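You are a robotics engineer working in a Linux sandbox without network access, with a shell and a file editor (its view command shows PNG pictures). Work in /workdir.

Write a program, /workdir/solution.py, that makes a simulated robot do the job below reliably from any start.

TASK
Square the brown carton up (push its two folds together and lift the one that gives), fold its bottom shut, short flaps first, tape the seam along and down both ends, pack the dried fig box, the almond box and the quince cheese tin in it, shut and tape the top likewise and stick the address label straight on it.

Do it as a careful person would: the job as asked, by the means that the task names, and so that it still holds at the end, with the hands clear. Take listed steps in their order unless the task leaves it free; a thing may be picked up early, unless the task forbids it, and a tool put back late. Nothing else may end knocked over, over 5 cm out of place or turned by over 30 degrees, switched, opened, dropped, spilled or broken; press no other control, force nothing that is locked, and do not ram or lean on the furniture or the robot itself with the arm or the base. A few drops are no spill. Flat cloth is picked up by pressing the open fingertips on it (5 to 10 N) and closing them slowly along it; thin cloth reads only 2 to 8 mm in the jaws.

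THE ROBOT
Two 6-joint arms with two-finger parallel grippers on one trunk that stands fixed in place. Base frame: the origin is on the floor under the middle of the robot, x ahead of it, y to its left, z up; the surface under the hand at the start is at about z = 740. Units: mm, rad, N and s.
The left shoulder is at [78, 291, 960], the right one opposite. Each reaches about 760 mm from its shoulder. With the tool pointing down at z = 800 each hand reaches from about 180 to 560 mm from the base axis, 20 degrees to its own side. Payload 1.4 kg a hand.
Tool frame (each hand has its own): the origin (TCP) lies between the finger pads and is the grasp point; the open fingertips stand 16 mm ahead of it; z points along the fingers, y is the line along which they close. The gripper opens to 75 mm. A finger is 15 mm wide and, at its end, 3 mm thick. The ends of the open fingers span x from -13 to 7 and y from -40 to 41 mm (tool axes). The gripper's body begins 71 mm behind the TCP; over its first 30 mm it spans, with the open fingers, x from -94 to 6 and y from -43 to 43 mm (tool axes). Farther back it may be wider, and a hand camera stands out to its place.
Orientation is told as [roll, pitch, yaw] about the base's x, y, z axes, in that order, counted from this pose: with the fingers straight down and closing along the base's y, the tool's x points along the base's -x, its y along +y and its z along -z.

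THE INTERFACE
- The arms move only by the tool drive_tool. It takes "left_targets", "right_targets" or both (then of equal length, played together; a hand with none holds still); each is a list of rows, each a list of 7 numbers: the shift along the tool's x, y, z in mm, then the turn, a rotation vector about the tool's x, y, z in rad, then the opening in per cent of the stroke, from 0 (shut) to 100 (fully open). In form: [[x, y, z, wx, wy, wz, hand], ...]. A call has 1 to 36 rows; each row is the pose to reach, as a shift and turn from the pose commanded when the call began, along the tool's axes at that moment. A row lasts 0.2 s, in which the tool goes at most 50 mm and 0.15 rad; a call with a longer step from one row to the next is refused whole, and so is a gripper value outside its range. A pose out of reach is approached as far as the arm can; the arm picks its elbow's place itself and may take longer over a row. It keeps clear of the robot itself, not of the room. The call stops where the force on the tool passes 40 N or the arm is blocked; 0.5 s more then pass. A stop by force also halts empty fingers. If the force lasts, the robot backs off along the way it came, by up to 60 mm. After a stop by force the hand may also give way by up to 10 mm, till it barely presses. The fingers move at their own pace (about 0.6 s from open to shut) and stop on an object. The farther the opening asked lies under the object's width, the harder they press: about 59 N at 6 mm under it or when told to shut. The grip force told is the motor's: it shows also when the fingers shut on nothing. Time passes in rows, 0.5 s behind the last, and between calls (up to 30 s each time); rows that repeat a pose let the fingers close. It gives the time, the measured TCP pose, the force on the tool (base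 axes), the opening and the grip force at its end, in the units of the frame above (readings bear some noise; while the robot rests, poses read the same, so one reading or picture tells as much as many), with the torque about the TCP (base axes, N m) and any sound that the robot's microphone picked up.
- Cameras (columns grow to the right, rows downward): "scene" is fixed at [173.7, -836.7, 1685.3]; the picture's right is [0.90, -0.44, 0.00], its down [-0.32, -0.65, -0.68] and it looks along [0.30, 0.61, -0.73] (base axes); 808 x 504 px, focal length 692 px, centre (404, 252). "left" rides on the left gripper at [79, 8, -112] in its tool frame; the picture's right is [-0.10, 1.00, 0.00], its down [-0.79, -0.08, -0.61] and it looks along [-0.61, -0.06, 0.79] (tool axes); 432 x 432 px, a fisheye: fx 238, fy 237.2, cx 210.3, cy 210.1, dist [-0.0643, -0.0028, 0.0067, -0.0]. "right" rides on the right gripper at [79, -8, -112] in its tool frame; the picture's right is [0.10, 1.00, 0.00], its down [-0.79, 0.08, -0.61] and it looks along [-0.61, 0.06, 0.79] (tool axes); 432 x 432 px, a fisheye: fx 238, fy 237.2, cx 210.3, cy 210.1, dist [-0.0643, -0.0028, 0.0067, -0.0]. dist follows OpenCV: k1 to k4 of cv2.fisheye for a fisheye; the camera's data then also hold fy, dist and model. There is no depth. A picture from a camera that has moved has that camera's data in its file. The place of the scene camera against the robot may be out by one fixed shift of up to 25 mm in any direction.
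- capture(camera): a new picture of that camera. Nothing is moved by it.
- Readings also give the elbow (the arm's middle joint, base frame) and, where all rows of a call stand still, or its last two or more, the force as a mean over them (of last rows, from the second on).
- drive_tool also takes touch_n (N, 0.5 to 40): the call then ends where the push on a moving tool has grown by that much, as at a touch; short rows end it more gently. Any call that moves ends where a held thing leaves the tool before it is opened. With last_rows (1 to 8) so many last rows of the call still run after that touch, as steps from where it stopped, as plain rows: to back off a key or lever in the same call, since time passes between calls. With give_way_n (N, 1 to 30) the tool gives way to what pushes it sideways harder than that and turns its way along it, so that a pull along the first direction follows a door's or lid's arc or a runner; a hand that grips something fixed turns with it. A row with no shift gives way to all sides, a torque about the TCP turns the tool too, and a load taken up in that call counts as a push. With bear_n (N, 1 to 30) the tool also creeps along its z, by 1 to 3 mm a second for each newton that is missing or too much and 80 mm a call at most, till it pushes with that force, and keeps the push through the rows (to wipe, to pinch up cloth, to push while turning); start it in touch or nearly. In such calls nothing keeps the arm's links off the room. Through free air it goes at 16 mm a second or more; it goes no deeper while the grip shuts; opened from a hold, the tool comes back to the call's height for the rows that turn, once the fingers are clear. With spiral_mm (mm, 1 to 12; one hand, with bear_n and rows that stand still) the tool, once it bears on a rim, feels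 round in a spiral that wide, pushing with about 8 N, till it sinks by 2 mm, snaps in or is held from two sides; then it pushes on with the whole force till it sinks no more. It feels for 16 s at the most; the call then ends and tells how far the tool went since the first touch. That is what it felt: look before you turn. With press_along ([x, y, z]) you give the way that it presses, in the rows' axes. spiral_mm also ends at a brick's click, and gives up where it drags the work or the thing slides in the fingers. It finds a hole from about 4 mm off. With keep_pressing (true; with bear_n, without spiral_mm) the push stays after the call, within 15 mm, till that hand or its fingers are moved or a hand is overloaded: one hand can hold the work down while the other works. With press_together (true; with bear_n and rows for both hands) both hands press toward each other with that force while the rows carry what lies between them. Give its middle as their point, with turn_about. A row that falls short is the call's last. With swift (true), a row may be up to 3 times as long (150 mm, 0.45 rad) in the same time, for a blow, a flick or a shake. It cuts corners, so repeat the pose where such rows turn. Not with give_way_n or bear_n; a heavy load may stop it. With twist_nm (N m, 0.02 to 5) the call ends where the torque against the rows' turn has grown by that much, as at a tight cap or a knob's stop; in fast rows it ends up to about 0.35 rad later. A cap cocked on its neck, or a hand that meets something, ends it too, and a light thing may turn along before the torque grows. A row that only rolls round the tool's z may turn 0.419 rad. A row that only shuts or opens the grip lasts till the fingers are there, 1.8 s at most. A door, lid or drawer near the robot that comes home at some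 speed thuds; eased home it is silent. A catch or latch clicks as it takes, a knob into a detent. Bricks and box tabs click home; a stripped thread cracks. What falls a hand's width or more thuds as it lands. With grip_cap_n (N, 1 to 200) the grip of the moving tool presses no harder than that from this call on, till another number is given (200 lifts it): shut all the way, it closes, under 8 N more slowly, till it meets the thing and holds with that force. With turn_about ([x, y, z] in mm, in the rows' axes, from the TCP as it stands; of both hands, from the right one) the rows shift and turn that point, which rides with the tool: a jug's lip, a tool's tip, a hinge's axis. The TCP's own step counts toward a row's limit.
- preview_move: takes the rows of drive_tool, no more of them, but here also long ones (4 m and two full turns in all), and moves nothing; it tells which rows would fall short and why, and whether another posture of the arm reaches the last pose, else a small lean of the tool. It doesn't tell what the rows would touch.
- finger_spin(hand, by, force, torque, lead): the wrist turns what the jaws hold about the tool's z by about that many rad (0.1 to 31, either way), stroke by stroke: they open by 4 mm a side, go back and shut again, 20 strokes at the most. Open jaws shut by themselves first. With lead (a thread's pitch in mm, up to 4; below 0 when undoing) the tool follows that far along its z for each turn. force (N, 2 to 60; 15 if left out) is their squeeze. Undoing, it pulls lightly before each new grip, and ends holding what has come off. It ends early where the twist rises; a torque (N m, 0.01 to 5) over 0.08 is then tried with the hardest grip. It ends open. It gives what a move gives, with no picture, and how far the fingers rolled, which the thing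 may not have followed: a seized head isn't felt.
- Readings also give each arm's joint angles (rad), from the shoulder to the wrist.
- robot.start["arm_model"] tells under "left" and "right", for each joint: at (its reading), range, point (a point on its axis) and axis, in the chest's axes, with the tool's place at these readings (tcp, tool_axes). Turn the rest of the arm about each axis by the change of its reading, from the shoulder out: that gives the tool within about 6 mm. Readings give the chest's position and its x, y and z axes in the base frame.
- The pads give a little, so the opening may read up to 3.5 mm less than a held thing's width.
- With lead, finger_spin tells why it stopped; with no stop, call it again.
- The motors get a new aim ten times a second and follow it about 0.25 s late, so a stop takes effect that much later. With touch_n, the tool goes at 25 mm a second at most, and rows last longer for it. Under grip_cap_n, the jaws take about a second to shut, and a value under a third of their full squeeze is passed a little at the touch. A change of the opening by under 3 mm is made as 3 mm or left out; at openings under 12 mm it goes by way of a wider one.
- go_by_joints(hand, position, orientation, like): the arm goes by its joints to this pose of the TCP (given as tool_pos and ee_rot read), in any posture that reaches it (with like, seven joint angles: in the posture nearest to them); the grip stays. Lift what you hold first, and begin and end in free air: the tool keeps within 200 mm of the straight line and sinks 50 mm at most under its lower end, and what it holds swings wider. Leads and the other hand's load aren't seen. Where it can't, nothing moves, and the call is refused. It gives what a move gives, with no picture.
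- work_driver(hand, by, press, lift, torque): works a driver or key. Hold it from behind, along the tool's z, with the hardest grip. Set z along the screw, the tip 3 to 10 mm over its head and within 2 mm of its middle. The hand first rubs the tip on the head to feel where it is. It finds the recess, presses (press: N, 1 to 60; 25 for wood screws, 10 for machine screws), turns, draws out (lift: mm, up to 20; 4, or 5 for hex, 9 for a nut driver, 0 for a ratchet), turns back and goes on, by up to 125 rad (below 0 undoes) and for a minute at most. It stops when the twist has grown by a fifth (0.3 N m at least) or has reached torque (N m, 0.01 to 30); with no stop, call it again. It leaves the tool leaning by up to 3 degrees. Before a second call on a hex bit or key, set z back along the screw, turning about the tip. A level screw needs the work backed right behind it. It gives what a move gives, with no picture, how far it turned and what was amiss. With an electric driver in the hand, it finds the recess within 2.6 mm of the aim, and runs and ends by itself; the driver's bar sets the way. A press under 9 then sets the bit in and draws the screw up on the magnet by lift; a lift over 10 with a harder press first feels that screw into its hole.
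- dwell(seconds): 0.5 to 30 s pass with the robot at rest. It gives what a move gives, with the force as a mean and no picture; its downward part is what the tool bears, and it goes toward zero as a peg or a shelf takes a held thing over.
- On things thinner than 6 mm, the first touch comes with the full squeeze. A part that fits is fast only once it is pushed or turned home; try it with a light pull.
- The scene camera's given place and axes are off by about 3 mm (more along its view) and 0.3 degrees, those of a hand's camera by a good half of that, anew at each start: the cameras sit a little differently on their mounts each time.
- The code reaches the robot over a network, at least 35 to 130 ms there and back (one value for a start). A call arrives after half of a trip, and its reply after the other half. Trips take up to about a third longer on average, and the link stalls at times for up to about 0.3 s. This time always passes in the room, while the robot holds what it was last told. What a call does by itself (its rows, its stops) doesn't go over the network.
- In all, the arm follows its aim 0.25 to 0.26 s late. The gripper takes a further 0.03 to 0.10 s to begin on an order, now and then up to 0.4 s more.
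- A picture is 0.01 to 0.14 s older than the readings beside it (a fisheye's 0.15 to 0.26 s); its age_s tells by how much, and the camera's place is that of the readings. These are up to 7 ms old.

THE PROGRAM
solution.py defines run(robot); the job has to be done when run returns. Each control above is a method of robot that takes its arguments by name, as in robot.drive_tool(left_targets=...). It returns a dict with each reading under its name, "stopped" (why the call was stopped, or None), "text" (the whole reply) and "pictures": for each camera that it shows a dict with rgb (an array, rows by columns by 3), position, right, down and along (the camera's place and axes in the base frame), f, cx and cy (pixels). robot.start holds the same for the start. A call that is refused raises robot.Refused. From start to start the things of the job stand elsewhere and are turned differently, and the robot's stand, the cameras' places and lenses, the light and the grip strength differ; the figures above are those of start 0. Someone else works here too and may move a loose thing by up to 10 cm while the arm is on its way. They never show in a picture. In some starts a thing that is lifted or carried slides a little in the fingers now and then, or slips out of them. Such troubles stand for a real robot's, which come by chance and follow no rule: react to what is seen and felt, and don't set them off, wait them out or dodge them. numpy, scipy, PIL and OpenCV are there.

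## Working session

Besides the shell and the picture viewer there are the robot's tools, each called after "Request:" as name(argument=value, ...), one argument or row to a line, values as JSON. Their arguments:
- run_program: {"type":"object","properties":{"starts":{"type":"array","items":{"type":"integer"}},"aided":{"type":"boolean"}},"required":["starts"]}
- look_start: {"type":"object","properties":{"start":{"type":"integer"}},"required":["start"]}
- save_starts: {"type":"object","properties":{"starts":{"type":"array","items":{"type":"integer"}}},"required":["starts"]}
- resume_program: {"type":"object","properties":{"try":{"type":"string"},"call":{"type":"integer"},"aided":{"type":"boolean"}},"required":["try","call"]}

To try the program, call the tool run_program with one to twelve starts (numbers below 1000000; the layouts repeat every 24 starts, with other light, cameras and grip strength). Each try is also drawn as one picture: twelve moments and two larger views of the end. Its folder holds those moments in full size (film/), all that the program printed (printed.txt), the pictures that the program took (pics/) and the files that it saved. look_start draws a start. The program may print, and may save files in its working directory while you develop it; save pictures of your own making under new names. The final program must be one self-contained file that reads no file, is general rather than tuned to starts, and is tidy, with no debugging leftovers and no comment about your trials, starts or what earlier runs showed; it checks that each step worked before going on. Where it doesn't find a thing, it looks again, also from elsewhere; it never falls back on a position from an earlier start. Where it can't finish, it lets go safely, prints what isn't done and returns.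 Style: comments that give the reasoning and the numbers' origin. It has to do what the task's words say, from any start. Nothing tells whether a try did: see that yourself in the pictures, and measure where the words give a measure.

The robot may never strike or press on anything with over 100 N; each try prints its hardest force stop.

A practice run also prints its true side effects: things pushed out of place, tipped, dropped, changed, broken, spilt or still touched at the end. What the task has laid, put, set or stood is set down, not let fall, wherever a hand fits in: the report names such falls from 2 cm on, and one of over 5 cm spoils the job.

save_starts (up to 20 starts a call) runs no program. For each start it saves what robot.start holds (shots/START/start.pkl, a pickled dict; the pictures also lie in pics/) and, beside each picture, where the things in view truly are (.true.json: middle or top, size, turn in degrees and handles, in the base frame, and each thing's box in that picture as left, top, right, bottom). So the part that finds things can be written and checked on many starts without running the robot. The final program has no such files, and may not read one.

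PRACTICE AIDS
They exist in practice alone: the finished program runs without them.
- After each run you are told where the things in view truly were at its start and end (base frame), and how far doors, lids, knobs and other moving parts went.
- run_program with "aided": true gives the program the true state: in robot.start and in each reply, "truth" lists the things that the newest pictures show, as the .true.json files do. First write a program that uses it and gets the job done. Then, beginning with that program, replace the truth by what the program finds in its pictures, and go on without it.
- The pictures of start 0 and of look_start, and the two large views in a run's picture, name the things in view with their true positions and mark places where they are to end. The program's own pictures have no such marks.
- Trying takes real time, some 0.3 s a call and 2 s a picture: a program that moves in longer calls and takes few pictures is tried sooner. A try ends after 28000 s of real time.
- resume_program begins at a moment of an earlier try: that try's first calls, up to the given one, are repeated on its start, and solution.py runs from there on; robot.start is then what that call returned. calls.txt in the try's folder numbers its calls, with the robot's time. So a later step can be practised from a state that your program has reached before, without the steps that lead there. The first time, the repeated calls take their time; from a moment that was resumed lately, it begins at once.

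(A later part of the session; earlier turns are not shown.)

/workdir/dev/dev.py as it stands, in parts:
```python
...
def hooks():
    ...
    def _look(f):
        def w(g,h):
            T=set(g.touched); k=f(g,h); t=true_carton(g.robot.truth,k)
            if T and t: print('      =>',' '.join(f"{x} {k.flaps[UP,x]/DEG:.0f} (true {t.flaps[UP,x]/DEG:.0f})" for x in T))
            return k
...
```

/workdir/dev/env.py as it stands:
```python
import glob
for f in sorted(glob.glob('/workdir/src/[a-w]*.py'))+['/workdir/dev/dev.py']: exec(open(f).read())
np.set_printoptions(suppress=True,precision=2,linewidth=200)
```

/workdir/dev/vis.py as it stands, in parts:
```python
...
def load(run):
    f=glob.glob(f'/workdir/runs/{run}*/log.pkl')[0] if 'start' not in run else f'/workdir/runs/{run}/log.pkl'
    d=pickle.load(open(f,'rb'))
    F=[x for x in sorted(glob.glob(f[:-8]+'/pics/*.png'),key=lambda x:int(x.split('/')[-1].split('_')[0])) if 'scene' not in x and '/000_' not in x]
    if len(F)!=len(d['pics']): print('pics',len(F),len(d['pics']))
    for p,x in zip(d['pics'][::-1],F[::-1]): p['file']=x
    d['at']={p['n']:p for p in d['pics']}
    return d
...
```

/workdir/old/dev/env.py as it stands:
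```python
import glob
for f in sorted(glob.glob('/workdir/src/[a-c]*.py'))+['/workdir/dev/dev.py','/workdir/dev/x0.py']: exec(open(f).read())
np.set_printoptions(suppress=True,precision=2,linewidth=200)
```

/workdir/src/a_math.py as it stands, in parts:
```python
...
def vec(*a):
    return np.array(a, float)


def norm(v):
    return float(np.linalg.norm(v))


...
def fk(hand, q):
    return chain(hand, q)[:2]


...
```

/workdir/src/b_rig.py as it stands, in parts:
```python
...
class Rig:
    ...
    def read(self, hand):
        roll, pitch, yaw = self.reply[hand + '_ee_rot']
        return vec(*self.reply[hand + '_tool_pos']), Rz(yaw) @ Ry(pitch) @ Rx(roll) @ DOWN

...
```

Request:
run_program(
  starts=[0,4,9,14],
  aided=true,
)

```text
start 0: the program ran to its end; ended at 774 s after 338 calls; force stops 0; side effects: none; picture: runs/071_start0/film.png
truly, at the start (base frame, mm): dried fig box middle [366.0, 179.0, 758.0], turned -112.0 degrees; brown carton inside top [440.0, -5.0, 818.0], turned -90.0 degrees; almond box middle [435.0, 340.0, 757.0], turned -50.0 degrees; quince cheese tin middle [385.0, -335.0, 762.0], turned -90.0 degrees; address label middle [595.0, 250.0, 815.0], turned -90.0 degrees; brown carton back bottom flap middle [396.0, -155.0, 751.0], turned to 0.0 degrees (shut 90.0, open 0.0); brown carton right bottom flap middle [400.0, -185.0, 744.0], turned to -0.0 degrees (shut 90.0, open 0.0); brown carton front bottom flap middle [396.0, -5.0, 742.0], turned to 0.0 degrees (shut 90.0, open 0.0); brown carton left bottom flap middle [400.0, 25.0, 748.0], turned to 0.0 degrees (shut 90.0, open 0.0); brown carton back wall middle [490.0, -155.0, 751.0], turned to 178.0 degrees (shut 90.0, open 0.0); brown carton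 right wall middle [490.0, -185.0, 744.0], turned to 2.0 degrees (shut 90.0, open 0.0); brown carton left wall middle [490.0, 25.0, 748.0], turned to 2.0 degrees (shut 90.0, open 0.0); brown carton back top flap middle [584.0, -155.0, 751.0], turned to 0.0 degrees (shut 90.0, open 0.0); brown carton right top flap middle [580.0, -185.0, 744.0], turned to -0.0 degrees (shut 90.0, open 0.0); brown carton front top flap middle [584.0, -5.0, 742.0], turned to 0.0 degrees (shut 90.0, open 0.0); brown carton left top flap middle [580.0, 25.0, 748.0], turned to 0.0 degrees (shut 90.0, open 0.0)
truly, at the end (base frame, mm): brown carton middle [369.0, -75.0, 871.0], turned -90.0 degrees; dried fig box middle [384.0, 236.0, 758.0], turned -10.0 degrees; brown carton inside top [445.0, -75.0, 921.0], turned -90.0 degrees; almond box middle [435.0, 340.0, 757.0], turned -50.0 degrees; quince cheese tin middle [389.0, -409.0, 762.0], turned 42.0 degrees; address label middle [595.0, 250.0, 815.0], turned -90.0 degrees; brown carton right bottom flap middle [447.0, -147.0, 920.0], turned to 94.9 degrees (shut 90.0, open 0.0); brown carton right wall middle [445.0, -185.0, 871.0], turned to 87.4 degrees (shut 90.0, open 0.0); brown carton front bottom flap middle [407.0, -75.0, 927.0], turned to 90.4 degrees (shut 90.0, open 0.0); brown carton back bottom flap middle [484.0, -81.0, 927.0], turned to 90.1 degrees (shut 90.0, open 0.0); brown carton right top flap middle [445.0, -185.0, 782.0], turned to 0.0 degrees (shut 90.0, open 0.0); brown carton back wall middle [522.0, -81.0, 871.0], turned to 92.6 degrees (shut 90.0, open 0.0); brown carton left bottom flap middle [444.0, -9.0, 920.0], turned to 95.5 degrees (shut 90.0, open 0.0); brown carton front top flap middle [370.0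, -75.0, 778.0], turned to 1.9 degrees (shut 90.0, open 0.0); brown carton left wall middle [446.0, 29.0, 871.0], turned to 87.4 degrees (shut 90.0, open 0.0); brown carton back top flap middle [522.0, -81.0, 778.0], turned to 1.1 degrees (shut 90.0, open 0.0)
truly, parts that move: brown carton back bottom flap turns from 90 (shut) to 0 (open) degrees: 0 at the start, -16.1 to 90.4 on the way, 90.1 at the end; brown carton right bottom flap turns from 90 (shut) to 0 (open) degrees: -0 at the start, -0 to 156.4 on the way, 94.9 at the end; brown carton front bottom flap turns from 90 (shut) to 0 (open) degrees: 0 at the start, -1.4 to 90.4 on the way, 90.4 at the end; brown carton left bottom flap turns from 90 (shut) to 0 (open) degrees: 0 at the start, -0.1 to 157.1 on the way, 95.5 at the end; brown carton back wall turns from 90 (shut) to 0 (open) degrees: 178 at the start, 45 to 178 on the way, 92.6 at the end; brown carton right wall turns from 90 (shut) to 0 (open) degrees: 2 at the start, 2 to 135 on the way, 87.4 at the end; brown carton left wall turns from 90 (shut) to 0 (open) degrees: 2 at the start, 2 to 135 on the way, 87.4 at the end; brown carton back top flap turns from 90 (shut) to 0 (open) degrees: 0 at the start, 0 to 3.9 on the way, 1.1 at the end

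start 4: the program ran to its end; ended at 834 s after 350 calls; force stops 0; side effects: parcel gun is still touched; picture: runs/071_start4/film.png
truly, at the start (base frame, mm): dried fig box middle [434.0, 231.0, 758.0], turned 115.0 degrees; brown carton inside top [345.0, 7.0, 818.0], turned -105.0 degrees; almond box middle [365.0, 349.0, 757.0], turned 23.0 degrees; quince cheese tin middle [297.0, -309.0, 762.0], turned -113.0 degrees; address label middle [572.0, 267.0, 815.0], turned -70.0 degrees; brown carton back wall middle [355.0, -151.0, 751.0], turned to 178.0 degrees (shut 90.0, open 0.0); brown carton back bottom flap middle [264.0, -127.0, 751.0], turned to 0.0 degrees (shut 90.0, open 0.0); brown carton right wall middle [347.0, -180.0, 744.0], turned to 2.0 degrees (shut 90.0, open 0.0); brown carton right bottom flap middle [260.0, -157.0, 744.0], turned to -0.0 degrees (shut 90.0, open 0.0); brown carton back top flap middle [446.0, -175.0, 751.0], turned to 0.0 degrees (shut 90.0, open 0.0); brown carton right top flap middle [434.0, -203.0, 744.0], turned to -0.0 degrees (shut 90.0, open 0.0); brown carton front bottom flap middle [302.0, 18.0, 742.0], turned to 0.0 degrees (shut 90.0, open 0.0); brown carton left wall middle [401.0, 23.0, 748.0], turned to 2.0 degrees (shut 90.0, open 0.0); brown carton left bottom flap middle [314.0, 46.0, 748.0], turned to 0.0 degrees (shut 90.0, open 0.0); brown carton front top flap middle [484.0, -30.0, 742.0], turned to 0.0 degrees (shut 90.0, open 0.0); brown carton left top flap middle [488.0, 0.0, 748.0], turned to 0.0 degrees (shut 90.0, open 0.0)
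truly, at the end (base frame, mm): brown carton middle [385.0, -84.0, 871.0], turned -85.0 degrees; dried fig box middle [305.0, 244.0, 758.0], turned 164.0 degrees; almond box middle [365.0, 349.0, 757.0], turned 23.0 degrees; quince cheese tin middle [310.0, -404.0, 762.0], turned -38.0 degrees; address label middle [572.0, 267.0, 815.0], turned -70.0 degrees; red tape gun middle [465.0, -299.0, 1070.0], turned 178.0 degrees; brown carton left bottom flap middle [455.0, -12.0, 919.0], turned to 96.0 degrees (shut 90.0, open 0.0); brown carton left wall middle [454.0, 26.0, 871.0], turned to 87.8 degrees (shut 90.0, open 0.0); brown carton front bottom flap middle [415.0, -82.0, 950.0], turned to 53.2 degrees (shut 90.0, open 0.0); brown carton back bottom flap middle [508.0, -80.0, 950.0], turned to 53.2 degrees (shut 90.0, open 0.0); brown carton right bottom flap middle [468.0, -149.0, 921.0], turned to 93.4 degrees (shut 90.0, open 0.0); brown carton right wall middle [470.0, -187.0, 871.0], turned to 87.8 degrees (shut 90.0, open 0.0); brown carton left top flap middle [454.0, 26.0, 782.0], turned to -0.0 degrees (shut 90.0, open 0.0); brown carton back wall middle [539.0, -78.0, 871.0], turned to 92.2 degrees (shut 90.0, open 0.0); brown carton front top flap middle [385.0, -84.0, 778.0], turned to 0.5 degrees (shut 90.0, open 0.0); brown carton right top flap middle [470.0, -187.0, 782.0], turned to 0.0 degrees (shut 90.0, open 0.0)
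truly, parts that move: brown carton back wall turns from 90 (shut) to 0 (open) degrees: 178 at the start, 46.6 to 178 on the way, 92.2 at the end; brown carton back bottom flap turns from 90 (shut) to 0 (open) degrees: 0 at the start, -16.3 to 90.4 on the way, 53.2 at the end; brown carton right wall turns from 90 (shut) to 0 (open) degrees: 2 at the start, 2 to 133.4 on the way, 87.8 at the end; brown carton right bottom flap turns from 90 (shut) to 0 (open) degrees: -0 at the start, -0 to 154.4 on the way, 93.4 at the end; brown carton back top flap turns from 90 (shut) to 0 (open) degrees: 0 at the start, 0 to 3.5 on the way, 1.1 at the end; brown carton right top flap turns from 90 (shut) to 0 (open) degrees: -0 at the start, -0 to -0 on the way, 0 at the end; brown carton front bottom flap turns from 90 (shut) to 0 (open) degrees: 0 at the start, -2.4 to 90.6 on the way, 53.2 at the end; brown carton left wall turns from 90 (shut) to 0 (open) degrees: 2 at the start, 2 to 133.4 on the way, 87.8 at the end

start 9: the program ran to its end; ended at 782 s after 341 calls; force stops 0; side effects: none; picture: runs/071_start9/film.png
truly, at the start (base frame, mm): brown carton middle [460.0, -26.0, 742.0], turned -91.0 degrees; dried fig box middle [446.0, 145.0, 758.0], turned 178.0 degrees; brown carton inside top [410.0, -26.0, 818.0], turned -91.0 degrees; almond box middle [586.0, 146.0, 757.0], turned -34.0 degrees; quince cheese tin middle [350.0, -302.0, 762.0], turned -99.0 degrees; address label middle [593.0, 296.0, 815.0], turned -90.0 degrees; brown carton back bottom flap middle [365.0, -175.0, 751.0], turned to 0.0 degrees (shut 90.0, open 0.0); brown carton front bottom flap middle [366.0, -25.0, 742.0], turned to 0.0 degrees (shut 90.0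, open 0.0); brown carton back wall middle [458.0, -176.0, 751.0], turned to 178.0 degrees (shut 90.0, open 0.0); brown carton left bottom flap middle [370.0, 5.0, 748.0], turned to 0.0 degrees (shut 90.0, open 0.0); brown carton left wall middle [460.0, 4.0, 748.0], turned to 2.0 degrees (shut 90.0, open 0.0); brown carton back top flap middle [552.0, -177.0, 751.0], turned to 0.0 degrees (shut 90.0, open 0.0); brown carton front top flap middle [554.0, -27.0, 742.0], turned to 0.0 degrees (shut 90.0, open 0.0); brown carton left top flap middle [550.0, 3.0, 748.0], turned to 0.0 degrees (shut 90.0, open 0.0)
truly, at the end (base frame, mm): brown carton middle [361.0, -76.0, 871.0], turned -89.0 degrees; dried fig box middle [390.0, 235.0, 758.0], turned 169.0 degrees; brown carton inside top [438.0, -75.0, 921.0], turned -89.0 degrees; almond box middle [380.0, 353.0, 757.0], turned 41.0 degrees; quince cheese tin middle [363.0, -413.0, 762.0], turned 2.0 degrees; address label middle [593.0, 296.0, 815.0], turned -90.0 degrees; brown carton right bottom flap middle [441.0, -147.0, 921.0], turned to 93.8 degrees (shut 90.0, open 0.0); brown carton right wall middle [440.0, -185.0, 871.0], turned to 87.5 degrees (shut 90.0, open 0.0); brown carton front bottom flap middle [399.0, -75.0, 927.0], turned to 90.4 degrees (shut 90.0, open 0.0); brown carton back bottom flap middle [476.0, -80.0, 927.0], turned to 90.2 degrees (shut 90.0, open 0.0); brown carton right top flap middle [440.0, -185.0, 782.0], turned to 0.0 degrees (shut 90.0, open 0.0); brown carton back wall middle [515.0, -80.0, 871.0], turned to 92.5 degrees (shut 90.0, open 0.0); brown carton left bottom flap middle [435.0, -9.0, 920.0], turned to 94.9 degrees (shut 90.0, open 0.0); brown carton front top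 flap middle [362.0, -76.0, 778.0], turned to 1.6 degrees (shut 90.0, open 0.0); brown carton left wall middle [436.0, 29.0, 871.0], turned to 87.5 degrees (shut 90.0, open 0.0); brown carton back top flap middle [514.0, -80.0, 778.0], turned to 0.7 degrees (shut 90.0, open 0.0)
truly, parts that move: brown carton back bottom flap turns from 90 (shut) to 0 (open) degrees: 0 at the start, -19.9 to 90.4 on the way, 90.2 at the end; brown carton front bottom flap turns from 90 (shut) to 0 (open) degrees: 0 at the start, -1.7 to 90.5 on the way, 90.4 at the end; brown carton back wall turns from 90 (shut) to 0 (open) degrees: 178 at the start, 45 to 178 on the way, 92.5 at the end; brown carton left bottom flap turns from 90 (shut) to 0 (open) degrees: 0 at the start, 0 to 156.7 on the way, 94.9 at the end; brown carton left wall turns from 90 (shut) to 0 (open) degrees: 2 at the start, 2 to 135 on the way, 87.5 at the end; brown carton back top flap turns from 90 (shut) to 0 (open) degrees: 0 at the start, -0.4 to 3.3 on the way, 0.7 at the end; brown carton front top flap turns from 90 (shut) to 0 (open) degrees: 0 at the start, -2.2 to 2 on the way, 1.6 at the end; brown carton left top flap turns from 90 (shut) to 0 (open) degrees: 0 at the start, 0 to 0 on the way, -0 at the end

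start 14: the program ran to its end; ended at 905 s after 412 calls; force stops 0; side effects: none; picture: runs/071_start14/film.png
truly, at the start (base frame, mm): brown carton middle [452.0, 1.0, 742.0], turned -81.0 degrees; dried fig box middle [506.0, 194.0, 758.0], turned 38.0 degrees; brown carton inside top [403.0, -7.0, 818.0], turned -81.0 degrees; almond box middle [583.0, 325.0, 757.0], turned -32.0 degrees; quince cheese tin middle [422.0, -341.0, 762.0], turned -66.0 degrees; address label middle [737.0, 228.0, 815.0], turned -98.0 degrees; brown carton back bottom flap middle [384.0, -163.0, 751.0], turned to 0.0 degrees (shut 90.0, open 0.0); brown carton front bottom flap middle [359.0, -15.0, 742.0], turned to 0.0 degrees (shut 90.0, open 0.0); brown carton right bottom flap middle [393.0, -192.0, 744.0], turned to -0.0 degrees (shut 90.0, open 0.0); brown carton left bottom flap middle [358.0, 16.0, 748.0], turned to 0.0 degrees (shut 90.0, open 0.0); brown carton back wall middle [476.0, -147.0, 751.0], turned to 178.0 degrees (shut 90.0, open 0.0); brown carton right wall middle [481.0, -177.0, 744.0], turned to 2.0 degrees (shut 90.0, open 0.0); brown carton left wall middle [447.0, 30.0, 748.0], turned to 2.0 degrees (shut 90.0, open 0.0); brown carton back top flap middle [569.0, -132.0, 751.0], turned to 0.0 degrees (shut 90.0, open 0.0); brown carton right top flap middle [570.0, -162.0, 744.0], turned to -0.0 degrees (shut 90.0, open 0.0); brown carton front top flap middle [544.0, 16.0, 742.0], turned to 0.0 degrees (shut 90.0, open 0.0)
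truly, at the end (base frame, mm): brown carton middle [372.0, -92.0, 871.0], turned -85.0 degrees; dried fig box middle [454.0, 238.0, 758.0], turned 20.0 degrees; brown carton inside top [448.0, -85.0, 921.0], turned -85.0 degrees; almond box middle [419.0, 333.0, 757.0], turned 6.0 degrees; quince cheese tin middle [423.0, -434.0, 762.0], turned -68.0 degrees; address label middle [737.0, 228.0, 815.0], turned -98.0 degrees; brown carton right bottom flap middle [456.0, -157.0, 920.0], turned to 94.3 degrees (shut 90.0, open 0.0); brown carton right wall middle [457.0, -195.0, 871.0], turned to 87.4 degrees (shut 90.0, open 0.0); brown carton front bottom flap middle [410.0, -88.0, 927.0], turned to 90.4 degrees (shut 90.0, open 0.0); brown carton back bottom flap middle [487.0, -88.0, 927.0], turned to 90.0 degrees (shut 90.0, open 0.0); brown carton right top flap middle [457.0, -195.0, 782.0], turned to 0.0 degrees (shut 90.0, open 0.0); brown carton left bottom flap middle [441.0, -20.0, 919.0], turned to 95.7 degrees (shut 90.0, open 0.0); brown carton back wall middle [525.0, -85.0, 871.0], turned to 92.6 degrees (shut 90.0, open 0.0); brown carton front top flap middle [372.0, -92.0, 778.0], turned to 1.3 degrees (shut 90.0, open 0.0); brown carton left wall middle [439.0, 18.0, 871.0], turned to 87.4 degrees (shut 90.0, open 0.0); brown carton back top flap middle [524.0, -85.0, 778.0], turned to 1.0 degrees (shut 90.0, open 0.0)
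truly, parts that move: brown carton back bottom flap turns from 90 (shut) to 0 (open) degrees: 0 at the start, -14.7 to 90.4 on the way, 90 at the end; brown carton front bottom flap turns from 90 (shut) to 0 (open) degrees: 0 at the start, -1.6 to 90.5 on the way, 90.4 at the end; brown carton right bottom flap turns from 90 (shut) to 0 (open) degrees: -0 at the start, -0 to 156 on the way, 94.3 at the end; brown carton left bottom flap turns from 90 (shut) to 0 (open) degrees: 0 at the start, 0 to 158.4 on the way, 95.7 at the end; brown carton back wall turns from 90 (shut) to 0 (open) degrees: 178 at the start, 45.3 to 178 on the way, 92.6 at the end; brown carton right wall turns from 90 (shut) to 0 (open) degrees: 2 at the start, 2 to 134.7 on the way, 87.4 at the end; brown carton left wall turns from 90 (shut) to 0 (open) degrees: 2 at the start, 2 to 134.7 on the way, 87.4 at the end; brown carton back top flap turns from 90 (shut) to 0 (open) degrees: 0 at the start, 0 to 2.2 on the way, 1 at the end
```

```bash
cd /workdir; for s in 0 4 9 14; do echo "--- $s"; grep -c RETRY runs/071_start$s/log.txt; grep "RETRY\|STOP\|>>" runs/071_start$s/log.txt | cut -c1-170; dev/L 071_start$s '^tape' 170 | tail -22; done
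```

```text
--- 0
0
   STOP #167 stopped in row 5 (right hand): the held thing left the tool; the commanded pose is now the measured one
   >> #326 t=750 heard : snap
 shift_open ([447 -78] 4d) 10 t=623 #269
 choose r 0.74 (([-80 -28 -6] R))
 take right gun ([-80 -28 -6] R) t=623 #269
 [#274] gun@[420 -587]35 err [-0.4 -2.5 -0.4] -0.2
 hold_shut t=649 #279
 [#282 l] c=[450 -75 871] yaw 1.8 skew 87 UP n47 l95 f42 r97 m129 s0.59 | err [2 -2 -1] [0.1 0.1 -0.2] sk-0 1 -0 0 2
 lay_tape t=662 #288
 hold_beside (([460 199 1001] R . [0 1 -5]) ([459 231 988] R . [0 0 0]) ([459 218 933] R . [0 -4 0]) ([458 244 933] R . [0 0 0])) t=709 #307
 >> #326 t=750 heard : snap
put right gun@[420 -587]35 t=751 #327
taped t=769 #335
 [#338 r] c=[448 -78 870] yaw 0.2 skew 87 UP n90 l90 f90 r90 m139 s0.62 | err [1 0 -2] [-0.2 0.2 0.2] sk-0 -0 -6 -0 -5
 [#338 r] NO FIT | true c=[445 -78 871] yaw -0.0 skew 87 UP n90 l96 f90 r95
 File "solution.py", line 2593, in w
 if T and t: print(' =>',' '.join(f"{x} {k.flaps[UP,x]/DEG:.0f} (true {t.flaps[UP,x]/DEG:.0f})" for x in T))
 ~~~~~~~~^^^^^^^^^^^^^^^^^^^^^^^^^^^^^^^^^^^^^^^^^^^^^^^^^^^^^^^^^^^^^^^^^^^^^^^^^^
 File "solution.py", line 2593, in <genexpr>
 if T and t: print(' =>',' '.join(f"{x} {k.flaps[UP,x]/DEG:.0f} (true {t.flaps[UP,x]/DEG:.0f})" for x in T))
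 ~~~~~~~^^^^^^
KeyError: (1, 'lid')

END t=773 calls 338 cpu 33
--- 4
3
  !!RETRY the carton does not stay square
   STOP #193 stopped in row 5 (right hand): the held thing left the tool; the commanded pose is now the measured one
   STOP #320 stopped in row 12 (right hand): the arm was blocked; the commanded pose is now the measured one
  !!RETRY stopped in row 12 (right hand): the arm was blocked; the commanded pose is now the measured one
   >> #344 t=820 heard : rip, snap
   STOP #344 stopped in row 6 (right hand): the arm was blocked; the commanded pose is now the measured one
  !!RETRY stopped in row 6 (right hand): the arm was blocked; the commanded pose is now the measured one
 [#315] gun@[422 -584]34 err [-3.3 -3.7 -1. ] -0.6
 STOP #320 stopped in row 12 (right hand): the arm was blocked; the commanded pose is now the measured one
 !!RETRY stopped in row 12 (right hand): the arm was blocked; the commanded pose is now the measured one
 [#323 l] NO FIT | true c=[457 -75 871] yaw 6.6 skew 87 UP n46 l96 f40 r94
 [#328 l] c=[442 -81 872] yaw 6.5 skew 87 UP n45 l97 f42 r98 m198 s0.89 | err [5 0 1] [-0.2 0.9 -0. ] sk-1 -1 1 2 5
 hold_shut t=797 #330
 [#333 l] c=[439 -85 871] yaw 6.2 skew 87 UP n47 l96 f41 r97 m133 s0.59 | err [2 -5 0] [-0.2 0.4 -0.4] sk-1 0 -0 1 4
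 lay_tape t=811 #339
 >> #344 t=820 heard : rip, snap
 STOP #344 stopped in row 6 (right hand): the arm was blocked; the commanded pose is now the measured one
 !!RETRY stopped in row 6 (right hand): the arm was blocked; the commanded pose is now the measured one
 [#350 l] NO FIT | true c=[462 -81 871] yaw 4.4 skew 88 UP n53 l96 f53 r93
 [#350 l] c=[448 -90 872] yaw 4.3 skew 87 UP n53 l96 f55 r97 m153 s0.67 | err [6 -4 0] [0. 0.5 -0.1] sk-1 -0 0 2 3
 File "solution.py", line 2593, in w
 if T and t: print(' =>',' '.join(f"{x} {k.flaps[UP,x]/DEG:.0f} (true {t.flaps[UP,x]/DEG:.0f})" for x in T))
 ~~~~~~~~^^^^^^^^^^^^^^^^^^^^^^^^^^^^^^^^^^^^^^^^^^^^^^^^^^^^^^^^^^^^^^^^^^^^^^^^^^
 File "solution.py", line 2593, in <genexpr>
 if T and t: print(' =>',' '.join(f"{x} {k.flaps[UP,x]/DEG:.0f} (true {t.flaps[UP,x]/DEG:.0f})" for x in T))
 ~~~~~~~^^^^^^
KeyError: (1, 'lid')

END t=834 calls 350 cpu 37
--- 9
0
   >> #328 t=752 heard : snap
 choose r 0.97 (([-80 -28 -6] R))
 choose r 0.97 (([-80 -28 -6] R))
 take right gun ([-80 -28 -6] R) t=623 #271
 [#276] gun@[434 -605]19 err [1. -2.3 -0.6] -0.1
 hold_shut t=651 #281
 [#284 l] c=[440 -72 870] yaw 3.0 skew 88 UP n47 l97 f41 r95 m120 s0.53 | err [2 -2 -1] [-0.1 0.1 0.2] sk1 0 2 1 1
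 lay_tape t=664 #290
 hold_beside (([439 204 989] R . [0 1 -5]) ([437 236 977] R . [0 0 0]) ([438 223 922] R . [0 -4 0]) ([437 249 922] R . [0 0 0])) t=711 #309
 >> #328 t=752 heard : snap
put right gun@[434 -605]19 t=754 #329
taped t=777 #338
 [#341 r] c=[438 -75 870] yaw 1.3 skew 88 UP n90 l90 f90 r90 m157 s0.68 | err [1 1 -1] [-0. 0.3 0.3] sk1 -0 -5 -0 -4
 [#341 r] NO FIT | true c=[438 -78 871] yaw 1.1 skew 88 UP n90 l95 f90 r94
 File "solution.py", line 2593, in w
 if T and t: print(' =>',' '.join(f"{x} {k.flaps[UP,x]/DEG:.0f} (true {t.flaps[UP,x]/DEG:.0f})" for x in T))
 ~~~~~~~~^^^^^^^^^^^^^^^^^^^^^^^^^^^^^^^^^^^^^^^^^^^^^^^^^^^^^^^^^^^^^^^^^^^^^^^^^^
 File "solution.py", line 2593, in <genexpr>
 if T and t: print(' =>',' '.join(f"{x} {k.flaps[UP,x]/DEG:.0f} (true {t.flaps[UP,x]/DEG:.0f})" for x in T))
 ~~~~~~~^^^^^^
KeyError: (1, 'lid')

END t=782 calls 341 cpu 35
--- 14
5
   STOP #55 stopped in row 6 (right hand): the held thing left the tool; the commanded pose is now the measured one
  !!RETRY stopped in row 6 (right hand): the held thing left the tool; the commanded pose is now the measured one
  !!RETRY the gun keeps being moved
  !!RETRY the tin is not in the right hand
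  !!RETRY the tin keeps being moved
  !!RETRY the carton does not go to its place
   >> #400 t=881 heard : snap
 [#341 l] c=[441 -80 870] yaw 5.7 skew 88 UP n46 l96 f41 r96 m212 s0.75 | err [2 -3 -1] [-0.2 0.3 -0.3] sk-0 -0 -0 2 1
 take right gun ([-80 -28 -6] R) t=752 #341
 [#346] gun@[423 -584]35 err [2.6 -0.7 -0.7] -0.1
 hold_shut t=776 #351
 choose l 0.98 (50 30d 0d)
 [#354 l] c=[442 -82 871] yaw 6.4 skew 88 UP n46 l95 f41 r96 m156 s0.65 | err [3 -5 0] [-0.1 0.3 0.3] sk-0 -0 -1 1 1
 lay_tape t=788 #360
 hold_beside (([427 193 988] R . [0 1 -5]) ([424 224 976] R . [0 0 0]) ([425 211 921] R . [0 -4 0]) ([422 237 921] R . [0 0 0])) t=836 #378
 >> #400 t=881 heard : snap
put right gun@[423 -584]35 t=883 #401
taped t=900 #409
 [#412 r] c=[440 -88 869] yaw 5.0 skew 88 UP n90 l90 f90 r90 m153 s0.62 | err [1 -1 -2] [-0. 0.2 -0. ] sk0 -0 -6 0 -4
 [#412 r] NO FIT | true c=[448 -88 871] yaw 5.0 skew 87 UP n90 l96 f90 r94
 File "solution.py", line 2593, in w
 if T and t: print(' =>',' '.join(f"{x} {k.flaps[UP,x]/DEG:.0f} (true {t.flaps[UP,x]/DEG:.0f})" for x in T))
 ~~~~~~~~^^^^^^^^^^^^^^^^^^^^^^^^^^^^^^^^^^^^^^^^^^^^^^^^^^^^^^^^^^^^^^^^^^^^^^^^^^
 File "solution.py", line 2593, in <genexpr>
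 if T and t: print(' =>',' '.join(f"{x} {k.flaps[UP,x]/DEG:.0f} (true {t.flaps[UP,x]/DEG:.0f})" for x in T))
 ~~~~~~~^^^^^^
KeyError: (1, 'lid')

END t=905 calls 412 cpu 41
```

```bash
cd /workdir && export OMP_NUM_THREADS=1 && sed -i 's/T=set(g.touched); k=f(g,h)/T=set(g.touched)-{"lid"}; k=f(g,h)/' dev/dev.py && cat > dev/lag.py <<'E'
exec(open('/workdir/dev/vis.py').read())
np.set_printoptions(precision=3,suppress=True,linewidth=200)
run=sys.argv[1]; d=pickle.load(open(f'runs/{run}/log.pkl','rb')); L={e['n']:e for e in d['log']}; s=''
for p in d['plays']:
    if p['h']=='right' and p['load'] is not None and p['load'][0]>3:
        r=L[p['n']]['r']; lag=fk('right',p['sent'])[0]-vec(*r['right_tool_pos']); F=vec(*r['right_wrist_force']); ex=norm(lag)-25-4*norm(F)
        if len(sys.argv)>2 and int(sys.argv[2])<=p['n']<=int(sys.argv[3]): print(p['n'],p['who'][1:3],'lag',np.round(lag),'F',F,'ex',round(ex),p['sent']-p['read'],'trim',p['trim'][1:4],'miss',np.round(p['miss']))
        elif norm(lag)>25: s+=f" {p['n']}:{ex:.0f}"
print(run,s)
for e in d['log']:
    if e['r'].get('stopped') and 'block' in e['r']['stopped']: print(e['n'],e['r']['right_tool_pos'],e['r']['right_wrist_force'])
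E
for s in 0 9 14; do python3 dev/lag.py 071_start$s; done; python3 dev/lag.py 071_start4 316 345; dev/L 071_start4 '^square' 170 | head -24;  dev/L 071_start14 '^park_gun' 170 | head -60
```

```text
071_start0  54:-28 277:-20 279:-5 286:-16 287:-4 289:-9 290:-12 291:-6 292:-5 293:-6 294:-5 295:-15 296:-10 317:-11 318:-12 319:-27 320:-24 321:-13 324:-9 325:-15 326:-15 327:-9
071_start9  54:-20 55:-31 56:-27 279:-29 281:-4 288:4 289:-0 291:-2 292:-8 293:-10 294:11 295:-11 296:-13 297:-8 298:-13 321:-37 322:-13 323:-26 326:-15 327:-22 328:-15 329:-28
071_start14  54:-18 79:-23 80:-21 81:-27 349:-21 351:8 358:6 359:1 361:-3 362:-5 363:15 364:2 365:14 366:-5 367:-2 368:-8 369:-18 390:-36 391:-8 392:-8 393:-34 394:-12 398:-12 399:-10 400:-12 401:-12
318 ['w', 'move'] lag [11. -3. 27.] F [ 0.1 -0.3 -6. ] ex -19 [ 0.003 -0.045 -0.019  0.011 -0.031 -0.001] trim [ 0.001  0.001 -0.001] miss [ 2. -0. -4.]
330 ['tape', 'tries'] lag [-3.  1. 48.] F [  0.8  -0.9 -10.3] ex -19 [ 0.002 -0.03  -0.035 -0.084 -0.004 -0.012] trim [0. 0. 0.] miss [-4.  2. -4.]
337 ['come', 'tape'] lag [-4. -1. 48.] F [ 0.8  0.3 -6.1] ex -2 [ 0.    -0.03  -0.028 -0.096 -0.    -0.01 ] trim [0. 0. 0.] miss [-3. -0. -4.]
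338 ['w', 'move'] lag [-5. -1. 41.] F [ 3.   0.5 -4.1] ex -4 [-0.001 -0.029 -0.023 -0.081 -0.002 -0.008] trim [ 0.001  0.006 -0.028] miss [ 4. -0.  6.]
340 ['w', 'move'] lag [-5. -0. 41.] F [ 6.2  0.1 -6.5] ex -19 [ 0.001 -0.028 -0.021 -0.085 -0.002 -0.01 ] trim [ 0.001  0.006 -0.028] miss [4. 0. 6.]
341 ['w', 'move'] lag [-4.  0. 46.] F [ 2.  -0.9 -7.2] ex -9 [ 0.004 -0.025 -0.027 -0.099  0.002 -0.011] trim [ 0.001  0.006 -0.028] miss [-0. -1.  1.]
342 ['w', 'move'] lag [-9. 24. 52.] F [ 4.7 -2.6 -8. ] ex -6 [ 0.033 -0.032 -0.038 -0.087 -0.052  0.086] trim [ 0.001  0.006 -0.028] miss [1. 5. 1.]
343 ['w', 'move'] lag [-11.  23.  56.] F [ 1.2 -5.9 -8.3] ex -5 [ 0.032 -0.027 -0.042 -0.103 -0.051  0.092] trim [ 0.001  0.006 -0.028] miss [2. 5. 5.]
071_start4  54:-29
320 [470.3, -272.1, 1060.1] [-0.4, 0.1, -1.3]
344 [456.2, -223.5, 1105.1] [-0.3, -0.5, -2.2]
square t=168 #100
 [#103 r] c=[459 -120 745] yaw -1.2 skew 2 UP n0 l0 f0 r0 m115 s0.86 | err [-6 -4 -1] [-0.1 0.4 -0.2] sk-0 -0 0 0 0
 [#107 l] c=[459 -121 746] yaw -1.2 skew 2 UP n0 l0 f0 r0 m137 s0.76 | err [-6 -5 -1] [-0.3 -0.4 -0.2] sk-0 -0 0 0 0
 [#122 r] c=[462 -111 747] yaw -2.9 skew 2 UP n0 l0 f0 r0 m73 s0.75 | err [-6 -9 1] [0.3 0.2 0.8] sk0 -0 0 0 -0
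 !!RETRY the carton does not stay square
 [#127 l] c=[469 -106 746] yaw -3.3 skew 2 UP n0 l0 f0 r0 m167 s0.89 | err [1 -3 0] [0.3 -0.5 0.3] sk-0 -0 0 0 -0
 [#130 r] c=[461 -108 745] yaw -4.0 skew 2 UP n0 l0 f0 r0 m108 s0.83 | err [-6 -6 -1] [-0.2 0.4 -0.3] sk-0 -0 0 0 -0
 [#135 l] c=[465 -108 746] yaw -3.7 skew 2 UP n0 l0 f0 r0 m142 s0.78 | err [-3 -6 0] [-0.2 0.3 -0. ] sk0 -0 0 0 -0
 [#150 r] c=[471 -33 816] yaw -4.0 skew 87 UP n0 l0 f2 r1 m140 s0.58 | err [-4 -3 -2] [-0.7 0.2 -0.3] sk-1 -0 0 1 -1
stand_up [447 -78] 4d t=352 #150
 choose r 0.83 (-1 35d 70d 10)
 [#155 l] c=[477 -31 817] yaw -3.6 skew 88 UP n0 l-0 f3 r1 m65 s0.65 | err [2 -2 -1] [-0.4 0.3 0.1] sk-1 -0 -0 2 -0
 [#166 l] c=[453 -74 869] yaw 5.5 skew 83 UP n1 l-0 f-5 r1 m219 s0.78 | err [6 -5 -3] [0.1 -0. -0.4] sk-0 0 -0 -1 -0
== mark open call 166 t=389 cpu 16
crease right right t=389 #166
 [#170 r] c=[447 -71 870] yaw 5.5 skew 83 UP n1 l-0 f-4 r2 m114 s0.69 | err [1 -1 -2] [0.1 -0.1 -0.4] sk-0 0 -0 0 0
 [#182 r] c=[448 -68 869] yaw 5.1 skew 85 UP n-0 l3 f-5 r48 m226 s0.69 | err [-4 -2 -2] [0.1 0.6 0.5] sk-0 -1 3 3 3
 [#187 r] c=[454 -66 871] yaw 3.9 skew 86 UP n0 l-0 f-8 r45 m235 s0.81 | err [2 0 -1] [0.7 0.4 -0.7] sk0 -0 -0 -0 0
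 => right 46 (true 45)
overbend right right t=432 #187
 choose r 0.76 (8d -30)
 [#191 r] c=[453 -68 870] yaw 4.2 skew 86 UP n0 l-0 f-7 r46 m181 s0.76 | err [1 -1 -2] [-0. 0.3 -0.3] sk0 -0 -0 0 1
 STOP #193 stopped in row 5 (right hand): the held thing left the tool; the commanded pose is now the measured one
 [#201 r] c=[448 -75 868] yaw 5.9 skew 88 UP n0 l2 f-7 r110 m235 s0.66 | err [-3 -2 -3] [0.1 0.5 0.3] sk0 -0 2 1 -0
park_gun t=75 #47
 take right gun ([-95 -28 -6] R) t=75 #47
 [#51] gun@[663 -325]29 err [-2.3 -0.1 -0. ] 0.9
 put right gun@[418 -586]35 t=93 #54
 STOP #55 stopped in row 6 (right hand): the held thing left the tool; the commanded pose is now the measured one
 !!RETRY stopped in row 6 (right hand): the held thing left the tool; the commanded pose is now the measured one
 [#61 r] c=[454 -75 745] yaw 9.4 skew 2 UP n0 l0 f0 r0 m155 s0.92 | err [-1 -2 -1] [-0.3 0.2 -0.1] sk-0 0 0 0 0
 take right gun ([-95 -28 -6] R) t=106 #61
 [#65] gun NONE
 search right gun [603 -473 769] t=115 #65
 [#69] gun@[628 -408]32 err [0.5 -0.8 -0.4] 0.4
 !!RETRY the gun keeps being moved
 [#72 r] c=[454 -74 745] yaw 9.4 skew 2 UP n0 l0 f0 r0 m158 s0.94 | err [-1 -2 -1] [-0.3 0.2 -0.1] sk-0 0 0 0 0
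 take right gun ([-95 -28 -6] R) t=126 #72
 [#76] gun@[627 -410]32 err [-0.5 -3. 0.1] 0.1
 put right gun@[418 -586]35 t=139 #79
set_aside tin .. t=149 #86
 take right tin ([1 0 22] R) t=149 #86
 [#90] tin@[416 -338]60 err [2.5 1.6 -0.3] -0.0
 !!RETRY the tin is not in the right hand
 [#97 r] c=[454 -75 745] yaw 9.4 skew 2 UP n0 l0 f0 r0 m159 s0.95 | err [-1 -2 -1] [-0.3 0.3 -0.1] sk0 0 0 0 0
 take right tin ([1 0 22] R) t=170 #97
 [#100] tin@[417 -431]-0 err [2.7 2.2 -0.1] 0.0
 !!RETRY the tin keeps being moved
 [#103 r] c=[454 -75 745] yaw 9.3 skew 2 UP n0 l0 f0 r0 m164 s0.97 | err [-2 -2 -1] [-0.3 0.3 -0.1] sk0 0 0 0 0
set_aside almond .. t=179 #103
 take left almond ([5 0 16] R) t=179 #103
 [#108] almond@[577 326]-32 err [2.9 0.2 -0.8] 0.5
 put left almond@[415 335]-174 t=195 #111
set_aside fig .. t=204 #118
 take left fig ([1 0 18] R) t=204 #118
 [#121] fig@[494 193]38 err [-3.1 -2.4 -0.4] 0.1
 put left fig@[440 235]200 t=213 #124
drag ([480 -120] 0d) t=221 #131
 [#135 r] c=[455 -70 747] yaw 9.9 skew 2 UP n0 l0 f0 r0 m119 s0.99 | err [0 2 1] [0.3 0.1 0.5] sk0 0 0 0 0
 [#142 r] c=[475 -118 745] yaw -1.4 skew 2 UP n0 l0 f0 r0 m148 s0.84 | err [-2 -2 -1] [-0.2 0.5 -0.1] sk0 -0 0 0 0
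square t=241 #142
 [#145 r] c=[474 -116 745] yaw -1.5 skew 2 tilt 89 UP n0 l0 f0 r0 m121 s0.92 | err [-3 0 -1] [-0.2 0.6 -0.2] sk0 -0 0 0 0
 [#149 l] c=[476 -118 748] yaw -1.5 skew 2 UP n0 l0 f0 r0 m162 s0.89 | err [-2 -2 2] [-0.6 -0.2 -0.1] sk0 -0 0 0 0
 [#164 r] c=[481 -44 817] yaw -1.2 skew 88 UP n-0 l0 f0 r1 m168 s0.66 | err [-1 -2 -2] [-0.3 0.3 0.4] sk-1 -0 0 -1 -1
stand_up [447 -78] 4d t=325 #164
 choose r 0.49 (-1 35d 76d 10)
 [#169 l] c=[481 -48 820] yaw -1.3 skew 88 UP n-0 l0 f2 r1 m106 s0.83 | err [-1 -5 1] [0.1 0.3 0.3] sk-1 -0 0 0 -1
 [#180 l] c=[448 -71 873] yaw 3.7 skew 86 UP n0 l-2 f-3 r-3 m209 s0.75 | err [-1 -4 2] [-0.6 0.1 -1. ] sk-1 -0 -2 1 -4
== mark open call 180 t=360 cpu 19
crease right right t=360 #180
 [#184 r] c=[452 -68 871] yaw 4.6 skew 86 UP n2 l-2 f-3 r-1 m137 s0.67 | err [3 -1 0] [-0.2 0.4 -0.1] sk-0 1 -2 0 -2
 [#197 r] c=[452 -65 869] yaw 4.4 skew 86 UP n1 l-0 f-5 r48 m216 s0.66 | err [1 0 -2] [-0.4 0.6 -0.1] sk0 0 -0 -0 1
 [#202 r] c=[453 -64 871] yaw 4.7 skew 86 UP n1 l-0 f-5 r48 m228 s0.82 | err [3 1 0] [0.4 0.4 0.1] sk-0 0 -0 -1 1
 => right 48 (true 47)
overbend right right t=408 #202
 choose r 0.84 (12d -40)
 [#206 r] c=[452 -64 871] yaw 4.6 skew 86 UP n1 l-0 f-5 r48 m195 s0.82 | err [2 1 0] [0.1 0.4 0.1] sk0 1 -0 -0 1
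 [#214 r] c=[449 -68 869] yaw 6.1 skew 88 UP n2 l0 f-6 r110 m261 s0.73 | err [0 -1 -2] [0.2 0.3 -0.2] sk0 1 0 -1 -1
 [#219 r] c=[451 -66 872] yaw 5.5 skew 87 UP n0 l1 f-6 r105 m244 s0.85 | err [2 1 0] [0.3 0.5 -0.7] sk0 -0 1 -1 -6
 => right 110 (true 111)
crease left left t=465 #219
 [#224 l] c=[450 -70 870] yaw 5.9 skew 88 UP n1 l-1 f-6 r95 m198 s0.73 | err [1 -3 -2] [-0.2 0.1 -0.4] sk0 0 -1 -1 -16
 [#237 l] c=[451 -70 870] yaw 5.6 skew 87 UP n-0 l48 f-7 r95 m239 s0.84 | err [1 -3 -1] [-0.3 -0.1 -0.1] sk-0 -0 -2 -2 0
 [#242 l] c=[451 -69 871] yaw 6.3 skew 87 UP n1 l50 f-8 r95 m227 s0.89 | err [2 -1 0] [-0.6 -0. 0.6] sk-0 1 0 -2 0
```

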